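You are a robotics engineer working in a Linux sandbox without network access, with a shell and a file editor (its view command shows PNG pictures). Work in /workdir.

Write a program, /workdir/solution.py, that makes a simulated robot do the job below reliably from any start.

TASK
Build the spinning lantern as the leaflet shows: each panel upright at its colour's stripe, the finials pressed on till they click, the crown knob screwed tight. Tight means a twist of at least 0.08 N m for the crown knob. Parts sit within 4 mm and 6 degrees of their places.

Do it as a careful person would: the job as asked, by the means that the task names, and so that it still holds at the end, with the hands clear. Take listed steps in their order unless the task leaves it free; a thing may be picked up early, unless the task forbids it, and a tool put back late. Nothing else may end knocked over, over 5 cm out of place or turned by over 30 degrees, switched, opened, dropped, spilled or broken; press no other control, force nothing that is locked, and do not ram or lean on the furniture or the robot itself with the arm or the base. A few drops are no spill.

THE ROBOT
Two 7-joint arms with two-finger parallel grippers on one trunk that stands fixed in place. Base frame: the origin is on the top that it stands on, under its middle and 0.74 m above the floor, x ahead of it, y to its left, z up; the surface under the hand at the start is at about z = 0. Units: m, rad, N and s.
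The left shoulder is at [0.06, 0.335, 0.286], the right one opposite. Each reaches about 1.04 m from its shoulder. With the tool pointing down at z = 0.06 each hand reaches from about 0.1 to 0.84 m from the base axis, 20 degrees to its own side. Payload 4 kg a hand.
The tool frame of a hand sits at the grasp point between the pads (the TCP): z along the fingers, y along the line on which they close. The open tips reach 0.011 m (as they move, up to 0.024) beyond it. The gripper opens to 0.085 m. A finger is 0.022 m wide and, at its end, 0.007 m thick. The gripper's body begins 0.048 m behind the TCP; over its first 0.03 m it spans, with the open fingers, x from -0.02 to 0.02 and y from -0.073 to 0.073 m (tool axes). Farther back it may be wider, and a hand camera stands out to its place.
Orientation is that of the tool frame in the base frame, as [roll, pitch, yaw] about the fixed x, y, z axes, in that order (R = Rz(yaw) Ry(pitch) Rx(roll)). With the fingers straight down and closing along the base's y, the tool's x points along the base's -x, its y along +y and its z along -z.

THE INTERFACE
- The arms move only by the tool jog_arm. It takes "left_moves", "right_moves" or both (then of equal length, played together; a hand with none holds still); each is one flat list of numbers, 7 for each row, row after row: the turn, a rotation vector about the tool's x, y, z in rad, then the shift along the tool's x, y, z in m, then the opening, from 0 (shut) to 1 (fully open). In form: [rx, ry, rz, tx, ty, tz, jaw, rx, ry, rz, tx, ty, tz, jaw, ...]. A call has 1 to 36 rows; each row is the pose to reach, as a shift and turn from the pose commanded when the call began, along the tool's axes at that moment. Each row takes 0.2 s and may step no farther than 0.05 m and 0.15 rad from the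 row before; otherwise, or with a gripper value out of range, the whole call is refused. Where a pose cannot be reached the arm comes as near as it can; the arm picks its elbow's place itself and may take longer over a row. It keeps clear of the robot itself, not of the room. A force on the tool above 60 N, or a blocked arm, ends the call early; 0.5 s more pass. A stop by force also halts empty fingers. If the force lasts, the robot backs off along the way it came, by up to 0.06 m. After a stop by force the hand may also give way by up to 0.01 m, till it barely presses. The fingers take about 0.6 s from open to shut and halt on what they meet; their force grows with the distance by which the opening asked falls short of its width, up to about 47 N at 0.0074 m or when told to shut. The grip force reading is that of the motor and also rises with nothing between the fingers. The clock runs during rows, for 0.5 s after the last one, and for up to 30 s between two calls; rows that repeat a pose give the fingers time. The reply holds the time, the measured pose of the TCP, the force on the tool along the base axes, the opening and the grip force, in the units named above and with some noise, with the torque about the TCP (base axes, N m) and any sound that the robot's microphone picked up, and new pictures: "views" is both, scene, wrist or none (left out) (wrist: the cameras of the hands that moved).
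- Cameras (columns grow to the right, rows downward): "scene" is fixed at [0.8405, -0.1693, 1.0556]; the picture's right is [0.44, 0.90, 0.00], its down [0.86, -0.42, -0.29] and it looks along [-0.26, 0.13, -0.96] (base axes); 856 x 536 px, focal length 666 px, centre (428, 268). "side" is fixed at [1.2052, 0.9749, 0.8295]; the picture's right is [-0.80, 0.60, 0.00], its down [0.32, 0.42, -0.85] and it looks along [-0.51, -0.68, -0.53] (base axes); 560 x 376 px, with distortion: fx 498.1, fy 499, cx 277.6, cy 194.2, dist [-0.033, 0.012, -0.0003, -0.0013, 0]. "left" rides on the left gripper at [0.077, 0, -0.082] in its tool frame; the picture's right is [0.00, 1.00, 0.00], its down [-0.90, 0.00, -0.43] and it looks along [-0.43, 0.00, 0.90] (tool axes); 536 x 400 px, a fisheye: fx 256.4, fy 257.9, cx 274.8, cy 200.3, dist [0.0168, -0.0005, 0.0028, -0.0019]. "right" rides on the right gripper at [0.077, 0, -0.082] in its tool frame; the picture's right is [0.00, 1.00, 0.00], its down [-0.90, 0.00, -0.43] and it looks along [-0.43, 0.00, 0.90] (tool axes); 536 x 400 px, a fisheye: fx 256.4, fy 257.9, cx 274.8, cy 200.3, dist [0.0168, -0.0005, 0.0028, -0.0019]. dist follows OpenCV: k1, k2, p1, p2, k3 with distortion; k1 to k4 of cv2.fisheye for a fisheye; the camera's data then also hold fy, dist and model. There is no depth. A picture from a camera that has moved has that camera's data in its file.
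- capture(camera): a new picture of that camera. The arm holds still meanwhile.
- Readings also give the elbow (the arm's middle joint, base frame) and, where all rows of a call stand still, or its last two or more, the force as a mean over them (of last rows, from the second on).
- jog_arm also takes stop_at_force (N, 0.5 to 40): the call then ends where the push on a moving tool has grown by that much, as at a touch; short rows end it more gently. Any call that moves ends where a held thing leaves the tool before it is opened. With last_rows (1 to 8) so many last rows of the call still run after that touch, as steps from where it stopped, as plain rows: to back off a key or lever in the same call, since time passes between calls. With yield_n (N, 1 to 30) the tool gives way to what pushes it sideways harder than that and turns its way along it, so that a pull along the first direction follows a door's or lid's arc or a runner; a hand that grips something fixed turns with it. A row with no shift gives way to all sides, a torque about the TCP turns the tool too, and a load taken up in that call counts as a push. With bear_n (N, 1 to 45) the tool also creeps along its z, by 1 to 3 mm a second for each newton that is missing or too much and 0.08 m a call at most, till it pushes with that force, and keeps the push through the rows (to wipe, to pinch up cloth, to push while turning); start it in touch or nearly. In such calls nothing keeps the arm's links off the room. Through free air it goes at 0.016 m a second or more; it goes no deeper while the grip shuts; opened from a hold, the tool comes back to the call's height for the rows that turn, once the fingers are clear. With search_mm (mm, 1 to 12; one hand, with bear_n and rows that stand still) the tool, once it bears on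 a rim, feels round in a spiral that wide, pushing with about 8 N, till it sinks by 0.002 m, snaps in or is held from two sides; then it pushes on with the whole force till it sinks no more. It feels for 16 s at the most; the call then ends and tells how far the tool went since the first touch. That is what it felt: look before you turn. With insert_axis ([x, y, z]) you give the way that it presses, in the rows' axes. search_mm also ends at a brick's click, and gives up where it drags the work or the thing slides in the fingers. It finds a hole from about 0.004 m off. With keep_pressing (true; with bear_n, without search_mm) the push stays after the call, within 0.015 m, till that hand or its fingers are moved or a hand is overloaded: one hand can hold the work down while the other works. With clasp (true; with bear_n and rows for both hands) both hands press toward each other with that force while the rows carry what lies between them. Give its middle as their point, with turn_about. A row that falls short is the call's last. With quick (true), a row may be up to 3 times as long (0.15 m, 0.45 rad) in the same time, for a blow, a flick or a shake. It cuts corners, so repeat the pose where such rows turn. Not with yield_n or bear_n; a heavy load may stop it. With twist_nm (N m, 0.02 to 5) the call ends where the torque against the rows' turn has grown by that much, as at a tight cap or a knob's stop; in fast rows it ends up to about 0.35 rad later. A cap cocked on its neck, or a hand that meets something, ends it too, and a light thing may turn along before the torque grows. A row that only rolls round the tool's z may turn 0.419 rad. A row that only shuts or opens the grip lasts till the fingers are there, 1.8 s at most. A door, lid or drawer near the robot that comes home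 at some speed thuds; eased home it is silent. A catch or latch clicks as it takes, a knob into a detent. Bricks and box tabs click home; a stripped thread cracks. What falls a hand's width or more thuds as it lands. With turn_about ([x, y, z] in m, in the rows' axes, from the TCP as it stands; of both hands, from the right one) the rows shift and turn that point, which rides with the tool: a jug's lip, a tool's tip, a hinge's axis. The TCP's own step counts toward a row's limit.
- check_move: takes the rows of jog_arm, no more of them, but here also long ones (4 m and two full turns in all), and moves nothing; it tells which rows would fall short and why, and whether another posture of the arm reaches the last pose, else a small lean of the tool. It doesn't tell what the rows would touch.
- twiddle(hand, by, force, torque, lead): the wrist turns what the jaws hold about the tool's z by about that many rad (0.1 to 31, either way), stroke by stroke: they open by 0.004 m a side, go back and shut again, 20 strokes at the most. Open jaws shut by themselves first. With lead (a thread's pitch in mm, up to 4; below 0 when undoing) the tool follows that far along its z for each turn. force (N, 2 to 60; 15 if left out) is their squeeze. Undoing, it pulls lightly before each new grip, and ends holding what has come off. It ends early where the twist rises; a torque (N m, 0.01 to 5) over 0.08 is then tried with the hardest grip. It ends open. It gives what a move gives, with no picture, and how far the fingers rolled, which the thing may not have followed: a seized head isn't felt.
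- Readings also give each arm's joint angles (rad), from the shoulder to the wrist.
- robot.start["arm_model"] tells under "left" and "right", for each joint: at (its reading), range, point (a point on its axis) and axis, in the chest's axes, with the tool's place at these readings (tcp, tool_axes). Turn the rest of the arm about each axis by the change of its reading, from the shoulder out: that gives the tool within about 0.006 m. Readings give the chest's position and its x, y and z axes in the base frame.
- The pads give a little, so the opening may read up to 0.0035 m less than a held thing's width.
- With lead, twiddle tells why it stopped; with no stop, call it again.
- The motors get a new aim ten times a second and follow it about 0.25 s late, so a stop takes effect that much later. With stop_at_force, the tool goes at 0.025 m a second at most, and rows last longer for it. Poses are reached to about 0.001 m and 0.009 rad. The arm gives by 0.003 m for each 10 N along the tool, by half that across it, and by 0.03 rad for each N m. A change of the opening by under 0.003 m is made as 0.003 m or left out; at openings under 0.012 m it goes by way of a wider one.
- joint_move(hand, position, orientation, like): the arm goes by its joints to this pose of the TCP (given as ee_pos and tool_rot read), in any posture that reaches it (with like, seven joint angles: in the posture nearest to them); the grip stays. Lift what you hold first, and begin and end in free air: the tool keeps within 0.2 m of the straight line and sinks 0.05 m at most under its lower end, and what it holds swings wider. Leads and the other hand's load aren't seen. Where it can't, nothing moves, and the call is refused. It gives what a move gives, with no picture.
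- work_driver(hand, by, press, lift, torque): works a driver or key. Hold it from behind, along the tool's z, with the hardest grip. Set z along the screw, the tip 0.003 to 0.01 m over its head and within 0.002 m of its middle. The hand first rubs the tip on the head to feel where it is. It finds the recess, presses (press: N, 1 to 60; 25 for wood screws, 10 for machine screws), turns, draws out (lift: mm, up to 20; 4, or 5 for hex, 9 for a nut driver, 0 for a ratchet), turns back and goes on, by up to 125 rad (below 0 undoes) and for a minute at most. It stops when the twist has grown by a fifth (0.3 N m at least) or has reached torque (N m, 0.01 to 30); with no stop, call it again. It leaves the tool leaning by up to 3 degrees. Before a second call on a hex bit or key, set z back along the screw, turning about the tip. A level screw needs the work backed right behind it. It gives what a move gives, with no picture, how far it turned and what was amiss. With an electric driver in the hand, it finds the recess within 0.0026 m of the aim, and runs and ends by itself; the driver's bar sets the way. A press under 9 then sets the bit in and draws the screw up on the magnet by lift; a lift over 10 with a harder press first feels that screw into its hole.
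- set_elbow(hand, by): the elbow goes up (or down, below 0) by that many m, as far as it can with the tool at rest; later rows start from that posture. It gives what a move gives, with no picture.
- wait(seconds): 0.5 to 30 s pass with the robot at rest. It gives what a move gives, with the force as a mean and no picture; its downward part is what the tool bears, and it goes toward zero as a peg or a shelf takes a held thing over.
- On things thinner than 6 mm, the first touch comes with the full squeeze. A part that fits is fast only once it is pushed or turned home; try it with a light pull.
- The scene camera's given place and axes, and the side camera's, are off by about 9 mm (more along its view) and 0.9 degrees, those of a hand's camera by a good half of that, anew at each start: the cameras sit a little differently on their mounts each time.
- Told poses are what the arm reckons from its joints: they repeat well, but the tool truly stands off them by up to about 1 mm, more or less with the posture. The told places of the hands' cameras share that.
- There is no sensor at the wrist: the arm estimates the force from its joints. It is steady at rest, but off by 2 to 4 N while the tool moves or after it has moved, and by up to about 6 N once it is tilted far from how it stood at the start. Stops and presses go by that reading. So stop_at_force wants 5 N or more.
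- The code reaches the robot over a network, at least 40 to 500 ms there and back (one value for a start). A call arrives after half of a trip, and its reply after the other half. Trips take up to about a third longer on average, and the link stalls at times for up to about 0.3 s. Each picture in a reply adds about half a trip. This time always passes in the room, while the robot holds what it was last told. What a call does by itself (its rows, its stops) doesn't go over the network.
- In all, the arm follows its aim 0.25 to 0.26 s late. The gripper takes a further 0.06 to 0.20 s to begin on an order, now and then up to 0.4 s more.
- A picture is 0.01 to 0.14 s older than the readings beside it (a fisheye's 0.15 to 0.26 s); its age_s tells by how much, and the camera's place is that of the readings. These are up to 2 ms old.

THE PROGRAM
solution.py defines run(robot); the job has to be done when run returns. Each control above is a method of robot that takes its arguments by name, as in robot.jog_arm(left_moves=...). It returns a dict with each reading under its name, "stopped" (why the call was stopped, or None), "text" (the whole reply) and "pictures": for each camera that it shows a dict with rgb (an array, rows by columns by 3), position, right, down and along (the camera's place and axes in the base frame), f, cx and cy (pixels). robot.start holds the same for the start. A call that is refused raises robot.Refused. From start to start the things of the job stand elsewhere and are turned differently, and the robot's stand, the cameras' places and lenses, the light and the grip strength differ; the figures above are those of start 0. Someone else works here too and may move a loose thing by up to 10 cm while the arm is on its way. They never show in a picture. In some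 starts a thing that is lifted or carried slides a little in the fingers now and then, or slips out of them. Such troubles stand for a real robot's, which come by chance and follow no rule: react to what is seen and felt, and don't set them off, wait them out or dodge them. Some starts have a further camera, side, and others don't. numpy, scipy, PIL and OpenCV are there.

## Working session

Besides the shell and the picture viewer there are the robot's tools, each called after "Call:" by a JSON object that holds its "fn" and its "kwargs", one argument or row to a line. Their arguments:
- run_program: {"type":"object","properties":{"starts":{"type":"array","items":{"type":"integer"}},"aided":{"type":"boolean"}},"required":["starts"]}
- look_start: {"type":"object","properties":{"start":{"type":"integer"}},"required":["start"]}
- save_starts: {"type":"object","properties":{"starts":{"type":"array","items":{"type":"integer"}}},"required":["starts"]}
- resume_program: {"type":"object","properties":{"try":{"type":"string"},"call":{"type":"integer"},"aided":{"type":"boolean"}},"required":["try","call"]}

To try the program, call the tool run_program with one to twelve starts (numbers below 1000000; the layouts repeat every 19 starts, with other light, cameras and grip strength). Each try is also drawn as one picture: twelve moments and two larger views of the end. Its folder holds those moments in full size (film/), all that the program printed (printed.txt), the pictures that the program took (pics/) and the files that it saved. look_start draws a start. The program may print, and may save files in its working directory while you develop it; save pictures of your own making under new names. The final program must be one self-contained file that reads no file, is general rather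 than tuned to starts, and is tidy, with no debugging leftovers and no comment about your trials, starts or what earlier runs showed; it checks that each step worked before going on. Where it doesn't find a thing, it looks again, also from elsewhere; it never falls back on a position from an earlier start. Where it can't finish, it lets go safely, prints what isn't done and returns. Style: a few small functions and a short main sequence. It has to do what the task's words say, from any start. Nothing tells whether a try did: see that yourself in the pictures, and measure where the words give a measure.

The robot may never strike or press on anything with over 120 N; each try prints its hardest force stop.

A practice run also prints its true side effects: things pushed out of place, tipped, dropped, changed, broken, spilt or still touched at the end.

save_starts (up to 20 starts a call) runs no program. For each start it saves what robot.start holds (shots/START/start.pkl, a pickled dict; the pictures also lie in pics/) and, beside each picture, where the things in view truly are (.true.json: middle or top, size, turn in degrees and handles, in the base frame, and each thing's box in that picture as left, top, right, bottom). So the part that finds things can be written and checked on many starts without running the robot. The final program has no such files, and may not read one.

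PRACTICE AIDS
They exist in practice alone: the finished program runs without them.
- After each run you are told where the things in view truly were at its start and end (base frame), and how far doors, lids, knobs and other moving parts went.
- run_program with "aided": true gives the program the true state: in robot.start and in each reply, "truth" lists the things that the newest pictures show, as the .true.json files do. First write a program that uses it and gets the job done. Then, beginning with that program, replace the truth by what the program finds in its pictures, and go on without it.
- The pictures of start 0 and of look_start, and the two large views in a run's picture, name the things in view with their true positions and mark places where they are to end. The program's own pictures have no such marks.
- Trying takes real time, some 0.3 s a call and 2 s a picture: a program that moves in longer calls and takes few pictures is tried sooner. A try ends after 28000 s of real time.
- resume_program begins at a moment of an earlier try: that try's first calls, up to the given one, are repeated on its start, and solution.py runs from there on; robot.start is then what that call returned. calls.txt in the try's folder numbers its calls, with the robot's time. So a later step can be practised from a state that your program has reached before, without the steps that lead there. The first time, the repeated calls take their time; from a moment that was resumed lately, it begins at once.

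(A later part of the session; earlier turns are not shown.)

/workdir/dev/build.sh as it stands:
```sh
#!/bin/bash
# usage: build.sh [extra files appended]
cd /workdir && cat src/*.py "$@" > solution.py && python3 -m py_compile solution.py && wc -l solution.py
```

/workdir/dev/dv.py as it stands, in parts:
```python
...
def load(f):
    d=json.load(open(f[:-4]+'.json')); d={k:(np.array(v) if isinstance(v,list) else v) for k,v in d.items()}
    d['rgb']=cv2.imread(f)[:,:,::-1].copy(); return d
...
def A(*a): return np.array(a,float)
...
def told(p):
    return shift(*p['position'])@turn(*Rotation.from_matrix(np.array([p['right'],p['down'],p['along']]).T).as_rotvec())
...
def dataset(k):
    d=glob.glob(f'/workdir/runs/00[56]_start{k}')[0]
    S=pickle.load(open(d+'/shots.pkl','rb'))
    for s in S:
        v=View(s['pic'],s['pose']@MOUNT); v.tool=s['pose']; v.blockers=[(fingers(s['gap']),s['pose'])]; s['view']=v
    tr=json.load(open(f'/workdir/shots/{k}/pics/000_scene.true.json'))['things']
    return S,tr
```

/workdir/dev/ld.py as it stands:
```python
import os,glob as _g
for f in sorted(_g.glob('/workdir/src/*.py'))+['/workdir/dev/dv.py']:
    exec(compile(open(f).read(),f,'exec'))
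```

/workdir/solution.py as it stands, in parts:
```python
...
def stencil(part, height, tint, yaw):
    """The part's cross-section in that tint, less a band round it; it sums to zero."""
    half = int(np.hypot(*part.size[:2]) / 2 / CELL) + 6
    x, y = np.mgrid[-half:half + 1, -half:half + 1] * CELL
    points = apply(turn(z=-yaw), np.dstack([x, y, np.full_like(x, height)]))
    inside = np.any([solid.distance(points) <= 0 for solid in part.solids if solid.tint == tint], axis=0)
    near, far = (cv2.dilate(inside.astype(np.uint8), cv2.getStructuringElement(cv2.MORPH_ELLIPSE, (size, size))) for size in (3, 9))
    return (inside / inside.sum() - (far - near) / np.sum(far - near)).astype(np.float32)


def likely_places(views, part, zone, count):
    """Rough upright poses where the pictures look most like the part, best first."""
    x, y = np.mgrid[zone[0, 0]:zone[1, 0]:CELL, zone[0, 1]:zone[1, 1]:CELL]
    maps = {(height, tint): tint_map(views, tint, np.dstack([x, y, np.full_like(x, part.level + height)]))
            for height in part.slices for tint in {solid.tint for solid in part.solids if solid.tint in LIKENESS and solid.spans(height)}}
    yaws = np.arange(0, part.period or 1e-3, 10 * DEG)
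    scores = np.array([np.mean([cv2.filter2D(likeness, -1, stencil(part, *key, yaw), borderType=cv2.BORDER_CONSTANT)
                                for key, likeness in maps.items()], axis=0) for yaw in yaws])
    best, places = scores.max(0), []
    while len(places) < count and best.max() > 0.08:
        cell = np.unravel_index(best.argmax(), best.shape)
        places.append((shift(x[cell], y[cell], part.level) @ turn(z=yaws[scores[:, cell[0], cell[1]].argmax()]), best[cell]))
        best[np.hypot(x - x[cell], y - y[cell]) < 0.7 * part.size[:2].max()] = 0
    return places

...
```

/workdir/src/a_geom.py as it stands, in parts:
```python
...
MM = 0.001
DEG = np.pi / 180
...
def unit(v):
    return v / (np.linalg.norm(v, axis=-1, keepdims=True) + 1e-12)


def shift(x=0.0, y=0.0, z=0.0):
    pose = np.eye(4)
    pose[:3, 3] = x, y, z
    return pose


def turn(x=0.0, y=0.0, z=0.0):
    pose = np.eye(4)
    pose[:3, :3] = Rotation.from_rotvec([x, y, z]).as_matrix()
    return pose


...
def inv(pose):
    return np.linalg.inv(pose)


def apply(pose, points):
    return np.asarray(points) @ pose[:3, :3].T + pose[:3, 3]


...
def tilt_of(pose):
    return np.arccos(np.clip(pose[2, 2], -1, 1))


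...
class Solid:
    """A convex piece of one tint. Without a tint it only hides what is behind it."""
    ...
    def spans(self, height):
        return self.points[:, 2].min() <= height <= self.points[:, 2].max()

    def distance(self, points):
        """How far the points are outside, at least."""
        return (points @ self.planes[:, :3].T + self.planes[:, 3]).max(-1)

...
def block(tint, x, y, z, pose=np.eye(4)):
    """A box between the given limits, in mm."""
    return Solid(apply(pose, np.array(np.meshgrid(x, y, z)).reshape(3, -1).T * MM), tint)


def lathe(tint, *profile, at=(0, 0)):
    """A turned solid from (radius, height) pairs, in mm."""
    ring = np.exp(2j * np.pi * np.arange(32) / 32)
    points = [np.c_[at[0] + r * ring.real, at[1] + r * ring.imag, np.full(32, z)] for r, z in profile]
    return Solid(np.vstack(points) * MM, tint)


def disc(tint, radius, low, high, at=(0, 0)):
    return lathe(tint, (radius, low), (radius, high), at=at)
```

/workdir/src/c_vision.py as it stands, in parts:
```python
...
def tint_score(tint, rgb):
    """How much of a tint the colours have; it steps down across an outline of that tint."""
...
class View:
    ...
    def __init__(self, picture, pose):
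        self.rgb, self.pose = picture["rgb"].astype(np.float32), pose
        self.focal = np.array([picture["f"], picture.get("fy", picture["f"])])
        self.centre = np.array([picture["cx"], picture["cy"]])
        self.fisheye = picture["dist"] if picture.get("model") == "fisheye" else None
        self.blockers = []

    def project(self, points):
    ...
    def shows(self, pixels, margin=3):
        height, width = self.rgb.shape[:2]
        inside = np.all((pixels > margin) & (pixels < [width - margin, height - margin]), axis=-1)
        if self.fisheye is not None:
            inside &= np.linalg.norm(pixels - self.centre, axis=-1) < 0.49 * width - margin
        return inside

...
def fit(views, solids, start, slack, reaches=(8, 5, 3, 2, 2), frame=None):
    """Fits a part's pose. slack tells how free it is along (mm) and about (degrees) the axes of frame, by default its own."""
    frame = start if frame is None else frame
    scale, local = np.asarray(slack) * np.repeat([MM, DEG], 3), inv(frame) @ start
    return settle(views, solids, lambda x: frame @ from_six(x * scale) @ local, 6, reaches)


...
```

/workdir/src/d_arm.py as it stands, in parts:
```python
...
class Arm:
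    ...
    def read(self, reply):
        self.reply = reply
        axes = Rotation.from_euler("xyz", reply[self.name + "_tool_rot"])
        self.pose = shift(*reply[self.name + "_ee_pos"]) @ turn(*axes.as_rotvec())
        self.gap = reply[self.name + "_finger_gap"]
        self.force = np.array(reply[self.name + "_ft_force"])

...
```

View /tmp/a.png

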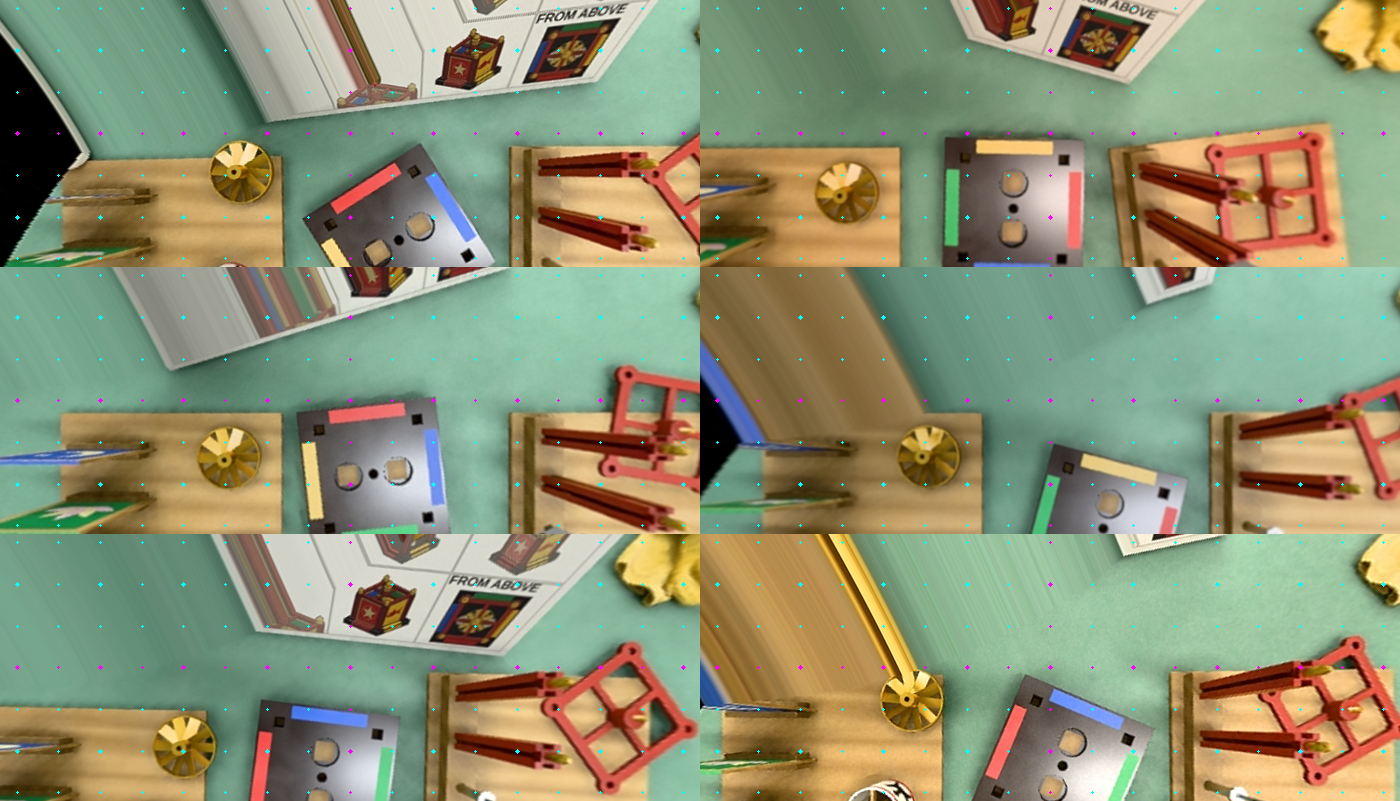

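```bash
cd /workdir && cat > /tmp/t12.py <<'EOF'
exec(open('/workdir/dev/ld.py').read())
st=pickle.load(open('/workdir/shots/0/start.pkl','rb')); p=st['pictures']['scene']; T=told(p)
ray=lambda u,v: T[:3,:3]@A((u-p['cx'])/p['f'],(v-p['cy'])/p['f'],1); o=T[:3,3]
g=lambda u,v:(lambda r:o-r*o[2]/r[2])(ray(u,v))
a,b=g(268,212),g(481,104); e=unit(b-a); r=ray(178,55); print(a,b,o+r*((a-o)@e)/(r@e))
EOF
python3 /tmp/t12.py
cat > src/b_parts.py <<'EOF'


# ---------------------------------------------------------------- the parts (sizes in mm, origin under the middle)

class Part:
    """A kind of part.

    slices are the heights at which it is searched for and period the turn after which it looks the same (0 if it is round).
    It is gripped across width with the finger tips at the height tips. rack is the height at which it waits in a rack,
    if it does, and lean how far it may be tilted where it waits.
    """

    def __init__(self, name, solids, slices, width=0, tips=0, period=0, rack=None, lean=1):
        self.name, self.solids, self.slices = name, solids, np.array(slices) * MM
        self.width, self.tips, self.period, self.lean = width * MM, tips * MM, period * DEG, lean
        self.racked, self.level = rack is not None, (5 if rack is None else rack) * MM
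        self.bulk = Solid(np.vstack([solid.points for solid in solids]), None)
        self.size = np.ptp(self.bulk.points, axis=0)
        self.skin = skin(solids)


QUARTERS = [turn(z=k * np.pi / 2) for k in range(4)]
STRIPES = dict(zip(("yellow", "green", "blue", "red"), QUARTERS))
CORNERS = [(55, 55), (-55, 55), (-55, -55), (55, -55)]


def panel(tint):
    faces = [block(kind, x, (-40.5, 40.5), z, side) for side in QUARTERS[::2] for kind, x, z in ((tint, (1.5, 1.55), (7, 99)), (None, (1.5, 2.2), (0, 24)))]
    solids = [block(None, (-1.5, 1.5), (-49, 49), (0, 104.95)), block(tint, (-1.5, 1.5), (-49, 49), (104.95, 105))] + faces
    return Part(tint + " panel", solids, [30, 85, 95, 104.98], width=3, tips=85, period=180, rack=8, lean=2)


PLINTH = Part("plinth", [block(None, (-78, 78), (-78, 78), (0, 25.9))] + [block(tint, (61, 75), (-42, 42), (25.9, 26), side) for tint, side in STRIPES.items()],
              [25.95], period=360, rack=0, lean=0.01)
LIGHT = Part("tea light", [disc("white", 15, 0, 21.5), lathe("gold", (2, 21.5), (3.3, 26), (0.5, 34))], [8, 20], width=30, tips=10, lean=12)
SPINDLE = Part("spindle", [disc("steel", 5, 0, 59), disc("white", 8, 59, 62), lathe("steel", (2.5, 62), (2.5, 115), (1, 119))],
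               [61], width=5, tips=68, rack=8, lean=2)
DRUM = Part("drum", [disc("white", 28.2, 0, 39.9), disc("dark", 26, 39.9, 39.95), disc("bright", 6.8, 39.95, 40), disc("dark", 3, 40, 40.05)],
            [20, 39.92], width=56, tips=22, lean=5)
VANE = Part("vane wheel", [disc("gold", 35.6, 0, 6), disc(None, 8, 0, 20), disc("dark", 2.9, 20, 20.05)], [4], width=16, tips=10, lean=3)
POST = Part("post", [block(None, (-5, 5), (-5, 5), (0, 16)), block("red", (-9, 9), (-9, 9), (16, 127.5)), lathe("gold", (3.5, 127.5), (3.5, 139), (1.9, 143))],
            [30, 75, 120, 135], width=18, tips=102, period=90, rack=10)
PANELS = {tint: panel(tint) for tint in ("blue", "green", "yellow", "red")}
ROOF = Part("roof frame", [disc("red", 12, 0, 20), disc("gold", 3, 20, 30)] + [disc("red", 11.5, 0, 6, at=corner) for corner in CORNERS]
            + [block("red", x, y, (0, 6), side) for side in QUARTERS for x, y in (((49.2, 60.8), (-55, 55)), ((0, 55), (-3.5, 3.5)))],
            [4], width=24, tips=9, period=90, lean=4)
FINIAL = Part("finial", [lathe("gold", (8, 0), (8, 14), (0.7, 22))], [7], width=16, tips=3)
KNOB = Part("crown knob", [disc("gold", 12.8, 0, 15), lathe("gold", (6, 15), (10.8, 25.5), (0.7, 37.5))], [10], width=25.6, tips=3)
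KIT = {POST: 4, ROOF: 1, DRUM: 1, VANE: 1, **dict.fromkeys(PANELS.values(), 1), LIGHT: 2, SPINDLE: 1, KNOB: 1, FINIAL: 4}

# The hand without its fingers, in the tool frame.
HAND = [block(None, (-31, 31), (-43, 43), (-100, -63)), disc(None, 39, -150, -90), disc(None, 48, -360, -150),
        block(None, (-62, -30), (-22, 22), (-118, -68)), block(None, (30, 96), (-18, 18), (-112, -76)), block(None, (30, 92), (-46, 46), (-200, -135))]


def finger_reach(gap):
    """How far the finger tips stand beyond the TCP; they swing forward as they close."""
    return 57.15 * MM * np.sqrt(1 - ((gap / 2 - 5 * MM) / (57.15 * MM)) ** 2) - 32.6 * MM


def fingers(gap):
    """Both fingers with their links, in the tool frame."""
    tip, pad = finger_reach(gap) / MM, gap / 2 / MM
    sections = ([(11, pad, pad + 7, tip), (11, pad, pad + 14, tip - 38)],
                [(14, pad + 1, pad + 22, tip - 35), (19.5, pad + 1, pad + 30, tip - 50), (19.5, 7, 63 + 0.25 * pad, -75)])
    return [Solid(apply(side, np.array([(x, y, z) for half, *ys, z in section for x in (-half, half) for y in ys]) * MM), None)
            for side in QUARTERS[::2] for section in sections]
EOF
cat >> src/a_geom.py <<'EOF'


def skin(solids, spacing=5 * MM):
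    """Points strewn over the solids' faces."""
    points = []
    for solid in solids:
        for face in solid.points[ConvexHull(solid.points).simplices]:
            count = int(np.ptp(face, axis=0).max() / spacing) + 1
            shares = np.array([(a, b, count - a - b) for a in range(count + 1) for b in range(count + 1 - a)]) / count
            points.append(shares @ face)
    points = np.vstack(points)
    return points[np.unique((points / spacing).round(), axis=0, return_index=True)[1]]
EOF
cat > src/c_zfind.py <<'EOF'


# ---------------------------------------------------------------- searching

TABLE = np.array([[0.36, -0.56], [0.76, 0.64]])
CELL = 2 * MM
LIKENESS = {"red": (0.2, 0.4), "green": (0.2, 0.35), "blue": (0.1, 0.3), "yellow": (0.17, 0.32), "gold": (0.2, 0.4),
            "white": (0.25, 0.45), "dark": (0.3, 0.55)}


class Thing:
    """A part, where it is, and the views that showed it there."""

    def __init__(self, part, pose, views=()):
        self.part, self.pose, self.views = part, pose, list(views)

    @property
    def middle(self):
        return apply(self.pose, (0, 0, 0.45 * self.part.size[2]))

    @property
    def skin(self):
        return apply(self.pose, self.part.skin)

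    def covers(self, point):
        return self.part.bulk.distance(apply(inv(self.pose), point)) < 5 * MM


def around(point, radius):
    return np.asarray(point[:2]) + [[-radius], [radius]]


def tint_map(views, tint, points):
    """How like the tint a level grid of points looks, as a mean over the views that show it."""
    total, weight = 0.0, 1e-6
    for view in views:
        if tint not in view.likeness:
            view.likeness[tint] = np.interp(tint_score(tint, view.rgb), LIKENESS[tint], (0, 1)).astype(np.float32)
        coarse = cv2.resize(points, None, fx=0.25, fy=0.25, interpolation=cv2.INTER_AREA)
        pixels = view.project(coarse)
        trust = view.shows(pixels) / np.sum((coarse - view.pose[:3, 3]) ** 2, axis=-1)
        fine = cv2.resize(np.dstack([pixels, trust]).astype(np.float32), points.shape[1::-1])
        total = total + fine[..., 2] * cv2.remap(view.likeness[tint], fine[..., 0], fine[..., 1], cv2.INTER_LINEAR)
        weight = weight + fine[..., 2]
    return total / weight


def stencil(part, height, tint, yaw):
    """The part's cross-section in that tint, less a band round it; it sums to zero."""
    half = int(np.hypot(*part.size[:2]) / 2 / CELL) + 6
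    x, y = np.mgrid[-half:half + 1, -half:half + 1] * CELL
    points = apply(turn(z=-yaw), np.dstack([x, y, np.full_like(x, height)]))
    inside = np.any([solid.distance(points) < CELL / 3 for solid in part.solids if solid.tint == tint], axis=0)
    near, far = (cv2.dilate(inside.astype(np.uint8), cv2.getStructuringElement(cv2.MORPH_ELLIPSE, (size, size))) for size in (3, 9))
    return (inside / inside.sum() - (far - near) / np.sum(far - near)).astype(np.float32)


def likely_places(views, part, zone, count):
    """Rough upright poses where the pictures look most like the part, best first."""
    rows, columns = 4 * np.ceil((zone[1] - zone[0]) / (4 * CELL)).astype(int)
    x, y = np.mgrid[:rows, :columns] * CELL + zone[0][:, None, None]
    maps = {(height, tint): tint_map(views, tint, np.dstack([x, y, np.full_like(x, part.level + height)]))
            for height in part.slices for tint in {solid.tint for solid in part.solids if solid.tint in LIKENESS and solid.spans(height)}}
    yaws = np.arange(0, part.period or 1e-3, (10 if part is PLINTH else 5) * DEG)
    scores = np.array([np.mean([cv2.filter2D(likeness, -1, stencil(part, *key, yaw), borderType=cv2.BORDER_REPLICATE)
                                for key, likeness in maps.items()], axis=0) for yaw in yaws])
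    best, places = scores.max(0), []
    while len(places) < count and best.max() > 0.05:
        cell = np.unravel_index(best.argmax(), best.shape)
        places.append(shift(x[cell], y[cell], part.level) @ turn(z=yaws[scores[:, cell[0], cell[1]].argmax()]))
        best[np.hypot(x - x[cell], y - y[cell]) < 0.7 * part.size[:2].max()] = 0
    return places


def refit(views, part, pose, reaches=(8, 5, 3, 2, 2), rise=4):
    """Fits a part that rests on something, in the nearest views that show it."""
    middle = Thing(part, pose).middle
    views = sorted((view for view in views if view.shows(view.project(middle))), key=lambda view: np.linalg.norm(view.pose[:3, 3] - middle))
    lean = part.lean if tilt_of(pose) < 1 else 5
    return fit(views[:4], part.solids, pose, (6, 6, 0.05 if part.racked else rise, lean, lean, 20), reaches, shift(*middle))


def fit_at(views, part, place):
    """The best fit at a rough place; the small round parts may have toppled."""
    starts = [place]
    if part in (FINIAL, KNOB):
        starts += [place @ shift(z=part.width / 2) @ turn(z=way * DEG) @ turn(y=np.pi / 2) @ shift(z=-part.slices[0]) for way in range(0, 360, 45)]
    if part in PANELS.values():
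        starts = [place @ shift(x=aside * MM) @ turn(z=yaw * DEG) for aside in (-5, 0, 5) for yaw in (-12, 0, 12)]
    best = max((refit(views, part, start, (9, 6, 4, 3)) for start in starts), key=lambda found: found.support)
    return refit(views, part, best.pose, (4, 3, 2, 2))


def search(views, part, zone, known, count=1):
    """Up to count things of a kind, none of them where a known thing is."""
    places = [place for place in likely_places(views, part, zone, count + 20) if not any(thing.covers(Thing(part, place).middle) for thing in known)]
    things = []
    for found in sorted((fit_at(views, part, place) for place in places[:count + 4]), key=lambda found: -found.support):
        thing = Thing(part, found.pose, views)
        thing.support = found.support  #DBG
        if found.support > 0.52 and found.count > 25 and not any(other.covers(thing.middle) for other in known + things):
            things.append(thing)
    return things[:count]
EOF
sed -i 's/        self.blockers = \[\]/        self.blockers, self.likeness = [], {}/' src/c_vision.py
cat > /tmp/t6.py <<'EOF'
exec(open('/workdir/dev/ld.py').read())
import time
CAL=pickle.load(open('/workdir/dev/cal.pkl','rb'))
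for k in map(int,sys.argv[1:]):
    S,tr=dataset(k)
    for s in S: s['view'].pose=s['pose']@CAL[k,s['hand']]
    t=tr[0]; known=[Thing(PLINTH,shift(*t['centre'][:2])@turn(z=t['yaw']*DEG))]
    t0=time.time();line=[]
    V=[s['view'] for s in S]
    for part,n in KIT.items():
        F=search(V,part,TABLE,known,n+1); known+=F[:n]
        T=[t for t in tr if all(w in t['name'] for w in part.name.split())]
        o=[]
        for i,f in enumerate(F):
            c=apply(f.pose,(0,0,.011 if part is LIGHT else part.size[2]/2))
            e=min([(c-t['centre'])*1e3 for t in T] or [A(999,0,0)],key=np.linalg.norm)
            tt=min(T,key=lambda t:np.linalg.norm(c-t['centre']))['tilt'] if part is LIGHT else 0
            o.append(('X' if i>=n else '')+'%.0f'%(f.support*100)+('' if np.linalg.norm(e)<2.5 or (part in(KNOB,FINIAL) and i<n) else '(%.0f %.0f %.0f)'%tuple(e) if np.linalg.norm(e)<15 else '[%.0f %.0f %.0f]'%tuple(c*1e3))+('t%.0f'%(tilt_of(f.pose)/DEG) if tilt_of(f.pose)>.08 else '')+('/%d'%tt if tt else ''))
        line.append(part.name[:3]+' '+' '.join(o)+(' MISSING' if len(F)<n else ''))
    print(k,'|'.join(line),'%.0fs'%(time.time()-t0))
EOF
(python3 /tmp/t6.py $(seq 1 8) > /tmp/o1 &  python3 /tmp/t6.py $(seq 9 15) > /tmp/o2; wait; cat /tmp/o1 /tmp/o2)
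```

```text
[ 0.342 -0.229  0.   ] [0.317 0.192 0.   ] [ 0.207 -0.237  0.276]
1 pos 92 85 63 MISSING|roo 84|dru 79|van 74|blu 90|gre 90|yel 74|red 91|tea 94 84t29/27|spi 64|cro 82|fin 96 96 76 75t90 27s
2 pos 90 88 77 66|roo 85|dru 82|van 74|blu 89|gre 90|yel 86|red 90|tea 90 89t26/25|spi 69|cro 82|fin 94 89 80 67t89 27s
3 pos 87 85 81 66|roo 79|dru 68|van 71|blu 93|gre 89|yel 80|red 84|tea 91 89t24/24|spi 56|cro 85|fin 93t90 92 88 83t92 27s
4 pos 88 88 79 76|roo 91|dru 82|van 77|blu 88|gre 91|yel 84|red 92|tea 91 80|spi 66|cro 81|fin 97 86t90 84t90 82t90 27s
5 pos 86 86 82 60(4 1 -0)|roo 90|dru 70(-1 -2 -2)t8|van 84(2 2 2)|blu 89|gre 90|yel 88|red 92|tea 98 95|spi 67|cro 81|fin 98 86t88 84t89 78t90 29s
6 pos 96 85 83 75|roo 82|dru 81|van 79|blu 85|gre 85|yel 81|red 88|tea 84t25/25 79|spi 79|cro 74t91|fin 97 97 96 82t91 28s
7 pos 81 80 80 79|roo 89|dru 70(0 -3 -1)t11|van 79|blu 86|gre 91|yel 74|red 92|tea 97t27/27 97|spi 65|cro 77t92|fin 98 97 96 81t89 27s
8 pos 86 76 69 65|roo 84|dru 79|van 75|blu 88|gre 88|yel 82|red 93|tea 93 89|spi 59|cro 82|fin 94 92t92 81 74t89 30s
9 pos 85 82 81 68|roo 89|dru 87|van 76|blu 89|gre 90|yel 79|red 91|tea 92t21/21 87|spi 70|cro 71t88|fin 93 84t89 77t88 72t92 25s
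10 pos 89 78 71(-3 1 -1) 59|roo 78|dru 78|van 71|blu 91|gre 88|yel 81|red 92|tea 95(0 2 2)t14/16 94|spi 74|cro 66t88|fin 91 90 89 85 25s
11 pos 90 80 75 73|roo 86|dru 85|van 77|blu 85|gre 83|yel 87|red 90|tea 92t24/23 85t22/22|spi 69|cro 79t92|fin 98 88t90 87t86 86t88 26s
12 pos 87 82 80 69|roo 82|dru 73t12|van 62|blu 79|gre 85|yel 75|red 78|tea 88t14/16 86t24/24|spi 69|cro 85t88|fin 96 95 94t92 71t89 28s
13 pos 91 87 79 62|roo 81|dru 82|van 80|blu 93|gre 87|yel 82|red 93|tea 89t23/24 85t24/24|spi 70|cro 71t86|fin 94 87 84 81 28s
14 pos 85 85 70 67|roo 87|dru 86|van 81|blu 92|gre 93|yel 88|red 90|tea 94 91|spi 63|cro 82|fin 97 96 96 84t90 X60[369 91 28]t92 28s
15 pos 86 67(1 -2 -0) 59 MISSING|roo 86|dru 69(-0 -2 -2)t8|van 76|blu 87|gre 87|yel 83|red 90|tea 94 87t20/21|spi 72|cro 74t90|fin 98 94 94 93 29s
```

```bash
cd /workdir; ls; ls src dev; cat dev/build.sh; wc -l src/*.py dev/*.py; cat src/a_geom.py src/b_parts.py
```

```text
__pycache__
dev
pics
runs
shots
solution.py
src
start0
dev:
base0.py
build.sh
cal.pkl
collect.py
corr0.pkl
dbg.py
dv.py
ld.py
mont.py
v0.py

src:
a_geom.py
b_parts.py
c_vision.py
c_zfind.py
d_arm.py
#!/bin/bash
# usage: build.sh [extra files appended]
cd /workdir && cat src/*.py "$@" > solution.py && python3 -m py_compile solution.py && wc -l solution.py
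  131 src/a_geom.py
   67 src/b_parts.py
  163 src/c_vision.py
  103 src/c_zfind.py
   80 src/d_arm.py
   30 dev/base0.py
   18 dev/collect.py
   15 dev/dbg.py
   85 dev/dv.py
    3 dev/ld.py
   17 dev/mont.py
   41 dev/v0.py
  753 total
"""Builds the spinning lantern, step by step as its leaflet shows.

Every part is a few convex solids. Their outlines are fitted to the hand cameras' pictures, which
gives each part's pose where it lies, in the fingers and on the lantern.
"""
import cv2
import numpy as np
from scipy.optimize import least_squares
from scipy.spatial import ConvexHull
from scipy.spatial.transform import Rotation

MM = 0.001
DEG = np.pi / 180
UP = np.array([0.0, 0.0, 1.0])


# ---------------------------------------------------------------- poses (4 x 4 matrices)

def unit(v):
    return v / (np.linalg.norm(v, axis=-1, keepdims=True) + 1e-12)


def shift(x=0.0, y=0.0, z=0.0):
    pose = np.eye(4)
    pose[:3, 3] = x, y, z
    return pose


def turn(x=0.0, y=0.0, z=0.0):
    pose = np.eye(4)
    pose[:3, :3] = Rotation.from_rotvec([x, y, z]).as_matrix()
    return pose


def from_six(six):
    return shift(*six[:3]) @ turn(*six[3:])


def to_six(pose):
    return np.r_[pose[:3, 3], Rotation.from_matrix(pose[:3, :3]).as_rotvec()]


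def inv(pose):
    return np.linalg.inv(pose)


def apply(pose, points):
    return np.asarray(points) @ pose[:3, :3].T + pose[:3, 3]


def yaw_of(pose):
    return np.arctan2(pose[1, 0] - pose[0, 1], pose[0, 0] + pose[1, 1])


def tilt_of(pose):
    return np.arccos(np.clip(pose[2, 2], -1, 1))


def wrap(angle, period=2 * np.pi):
    return (angle + period / 2) % period - period / 2


# ---------------------------------------------------------------- convex solids

class Solid:
    """A convex piece of one tint. Without a tint it only hides what is behind it."""

    def __init__(self, points, tint):
        self.points, self.tint = np.asarray(points, float), tint
        self.planes = np.unique(ConvexHull(self.points).equations.round(7), axis=0)

    def spans(self, height):
        return self.points[:, 2].min() <= height <= self.points[:, 2].max()

    def distance(self, points):
        """How far the points are outside, at least."""
        return (points @ self.planes[:, :3].T + self.planes[:, 3]).max(-1)

    def entry(self, eye, rays):
        """How far each ray goes till it enters the solid (infinite if it misses)."""
        speed = rays @ self.planes[:, :3].T
        reach = -(self.planes[:, :3] @ eye + self.planes[:, 3]) / np.where(np.abs(speed) < 1e-9, 1e-9, speed)
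        first = np.where(speed <= -1e-9, reach, -np.inf).max(1)
        last = np.where(speed > -1e-9, reach, np.inf).min(1)
        return np.where((first <= last) & (last > 0), first, np.inf)

    def rim(self, eye, spacing):
        """Points on the outline as seen from the eye, with the direction out of it."""
        rays = self.points - eye
        ahead = unit(rays.mean(0))
        across = np.linalg.svd(ahead[None])[2][1:]
        flat = rays @ across.T / np.maximum(rays @ ahead, 1e-3)[:, None]
        order = cv2.convexHull(flat.astype(np.float32), returnPoints=False).ravel()
        loop = self.points[np.r_[order, order[0]]]
        steps = np.linalg.norm(np.diff(unit(loop - eye), axis=0), axis=1) + 1e-9
        along = np.r_[0, np.cumsum(steps)]
        at = np.linspace(0, along[-1], max(12, int(along[-1] / spacing)), endpoint=False) + 1e-6
        side = np.searchsorted(along, at) - 1
        edge = loop[side + 1] - loop[side]
        points = loop[side] + edge * ((at - along[side]) / steps[side])[:, None]
        out = unit(np.cross(points - eye, edge))
        return points, out * np.sign(-out @ ahead)[:, None]


def block(tint, x, y, z, pose=np.eye(4)):
    """A box between the given limits, in mm."""
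    return Solid(apply(pose, np.array(np.meshgrid(x, y, z)).reshape(3, -1).T * MM), tint)


def lathe(tint, *profile, at=(0, 0)):
    """A turned solid from (radius, height) pairs, in mm."""
    ring = np.exp(2j * np.pi * np.arange(32) / 32)
    points = [np.c_[at[0] + r * ring.real, at[1] + r * ring.imag, np.full(32, z)] for r, z in profile]
    return Solid(np.vstack(points) * MM, tint)


def disc(tint, radius, low, high, at=(0, 0)):
    return lathe(tint, (radius, low), (radius, high), at=at)



def skin(solids, spacing=5 * MM):
    """Points strewn over the solids' faces."""
    points = []
    for solid in solids:
        for face in solid.points[ConvexHull(solid.points).simplices]:
            count = int(np.ptp(face, axis=0).max() / spacing) + 1
            shares = np.array([(a, b, count - a - b) for a in range(count + 1) for b in range(count + 1 - a)]) / count
            points.append(shares @ face)
    points = np.vstack(points)
    return points[np.unique((points / spacing).round(), axis=0, return_index=True)[1]]


# ---------------------------------------------------------------- the parts (sizes in mm, origin under the middle)

class Part:
    """A kind of part.

    slices are the heights at which it is searched for and period the turn after which it looks the same (0 if it is round).
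    It is gripped across width with the finger tips at the height tips. rack is the height at which it waits in a rack,
    if it does, and lean how far it may be tilted where it waits.
    """

    def __init__(self, name, solids, slices, width=0, tips=0, period=0, rack=None, lean=1):
        self.name, self.solids, self.slices = name, solids, np.array(slices) * MM
        self.width, self.tips, self.period, self.lean = width * MM, tips * MM, period * DEG, lean
        self.racked, self.level = rack is not None, (5 if rack is None else rack) * MM
        self.bulk = Solid(np.vstack([solid.points for solid in solids]), None)
        self.size = np.ptp(self.bulk.points, axis=0)
        self.skin = skin(solids)


QUARTERS = [turn(z=k * np.pi / 2) for k in range(4)]
STRIPES = dict(zip(("yellow", "green", "blue", "red"), QUARTERS))
CORNERS = [(55, 55), (-55, 55), (-55, -55), (55, -55)]


def panel(tint):
    faces = [block(kind, x, (-40.5, 40.5), z, side) for side in QUARTERS[::2] for kind, x, z in ((tint, (1.5, 1.55), (7, 99)), (None, (1.5, 2.2), (0, 24)))]
    solids = [block(None, (-1.5, 1.5), (-49, 49), (0, 104.95)), block(tint, (-1.5, 1.5), (-49, 49), (104.95, 105))] + faces
    return Part(tint + " panel", solids, [30, 85, 95, 104.98], width=3, tips=85, period=180, rack=8, lean=2)


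PLINTH = Part("plinth", [block(None, (-78, 78), (-78, 78), (0, 25.9))] + [block(tint, (61, 75), (-42, 42), (25.9, 26), side) for tint, side in STRIPES.items()],
              [25.95], period=360, rack=0, lean=0.01)
LIGHT = Part("tea light", [disc("white", 15, 0, 21.5), lathe("gold", (2, 21.5), (3.3, 26), (0.5, 34))], [8, 20], width=30, tips=10, lean=12)
SPINDLE = Part("spindle", [disc("steel", 5, 0, 59), disc("white", 8, 59, 62), lathe("steel", (2.5, 62), (2.5, 115), (1, 119))],
               [61], width=5, tips=68, rack=8, lean=2)
DRUM = Part("drum", [disc("white", 28.2, 0, 39.9), disc("dark", 26, 39.9, 39.95), disc("bright", 6.8, 39.95, 40), disc("dark", 3, 40, 40.05)],
            [20, 39.92], width=56, tips=22, lean=5)
VANE = Part("vane wheel", [disc("gold", 35.6, 0, 6), disc(None, 8, 0, 20), disc("dark", 2.9, 20, 20.05)], [4], width=16, tips=10, lean=3)
POST = Part("post", [block(None, (-5, 5), (-5, 5), (0, 16)), block("red", (-9, 9), (-9, 9), (16, 127.5)), lathe("gold", (3.5, 127.5), (3.5, 139), (1.9, 143))],
            [30, 75, 120, 135], width=18, tips=102, period=90, rack=10)
PANELS = {tint: panel(tint) for tint in ("blue", "green", "yellow", "red")}
ROOF = Part("roof frame", [disc("red", 12, 0, 20), disc("gold", 3, 20, 30)] + [disc("red", 11.5, 0, 6, at=corner) for corner in CORNERS]
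            + [block("red", x, y, (0, 6), side) for side in QUARTERS for x, y in (((49.2, 60.8), (-55, 55)), ((0, 55), (-3.5, 3.5)))],
            [4], width=24, tips=9, period=90, lean=4)
FINIAL = Part("finial", [lathe("gold", (8, 0), (8, 14), (0.7, 22))], [7], width=16, tips=3)
KNOB = Part("crown knob", [disc("gold", 12.8, 0, 15), lathe("gold", (6, 15), (10.8, 25.5), (0.7, 37.5))], [10], width=25.6, tips=3)
KIT = {POST: 4, ROOF: 1, DRUM: 1, VANE: 1, **dict.fromkeys(PANELS.values(), 1), LIGHT: 2, SPINDLE: 1, KNOB: 1, FINIAL: 4}

# The hand without its fingers, in the tool frame.
HAND = [block(None, (-31, 31), (-43, 43), (-100, -63)), disc(None, 39, -150, -90), disc(None, 48, -360, -150),
        block(None, (-62, -30), (-22, 22), (-118, -68)), block(None, (30, 96), (-18, 18), (-112, -76)), block(None, (30, 92), (-46, 46), (-200, -135))]


def finger_reach(gap):
    """How far the finger tips stand beyond the TCP; they swing forward as they close."""
    return 57.15 * MM * np.sqrt(1 - ((gap / 2 - 5 * MM) / (57.15 * MM)) ** 2) - 32.6 * MM


def fingers(gap):
    """Both fingers with their links, in the tool frame."""
    tip, pad = finger_reach(gap) / MM, gap / 2 / MM
    sections = ([(11, pad, pad + 7, tip), (11, pad, pad + 14, tip - 38)],
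                [(14, pad + 1, pad + 22, tip - 35), (19.5, pad + 1, pad + 30, tip - 50), (19.5, 7, 63 + 0.25 * pad, -75)])
    return [Solid(apply(side, np.array([(x, y, z) for half, *ys, z in section for x in (-half, half) for y in ys]) * MM), None)
            for side in QUARTERS[::2] for section in sections]
```

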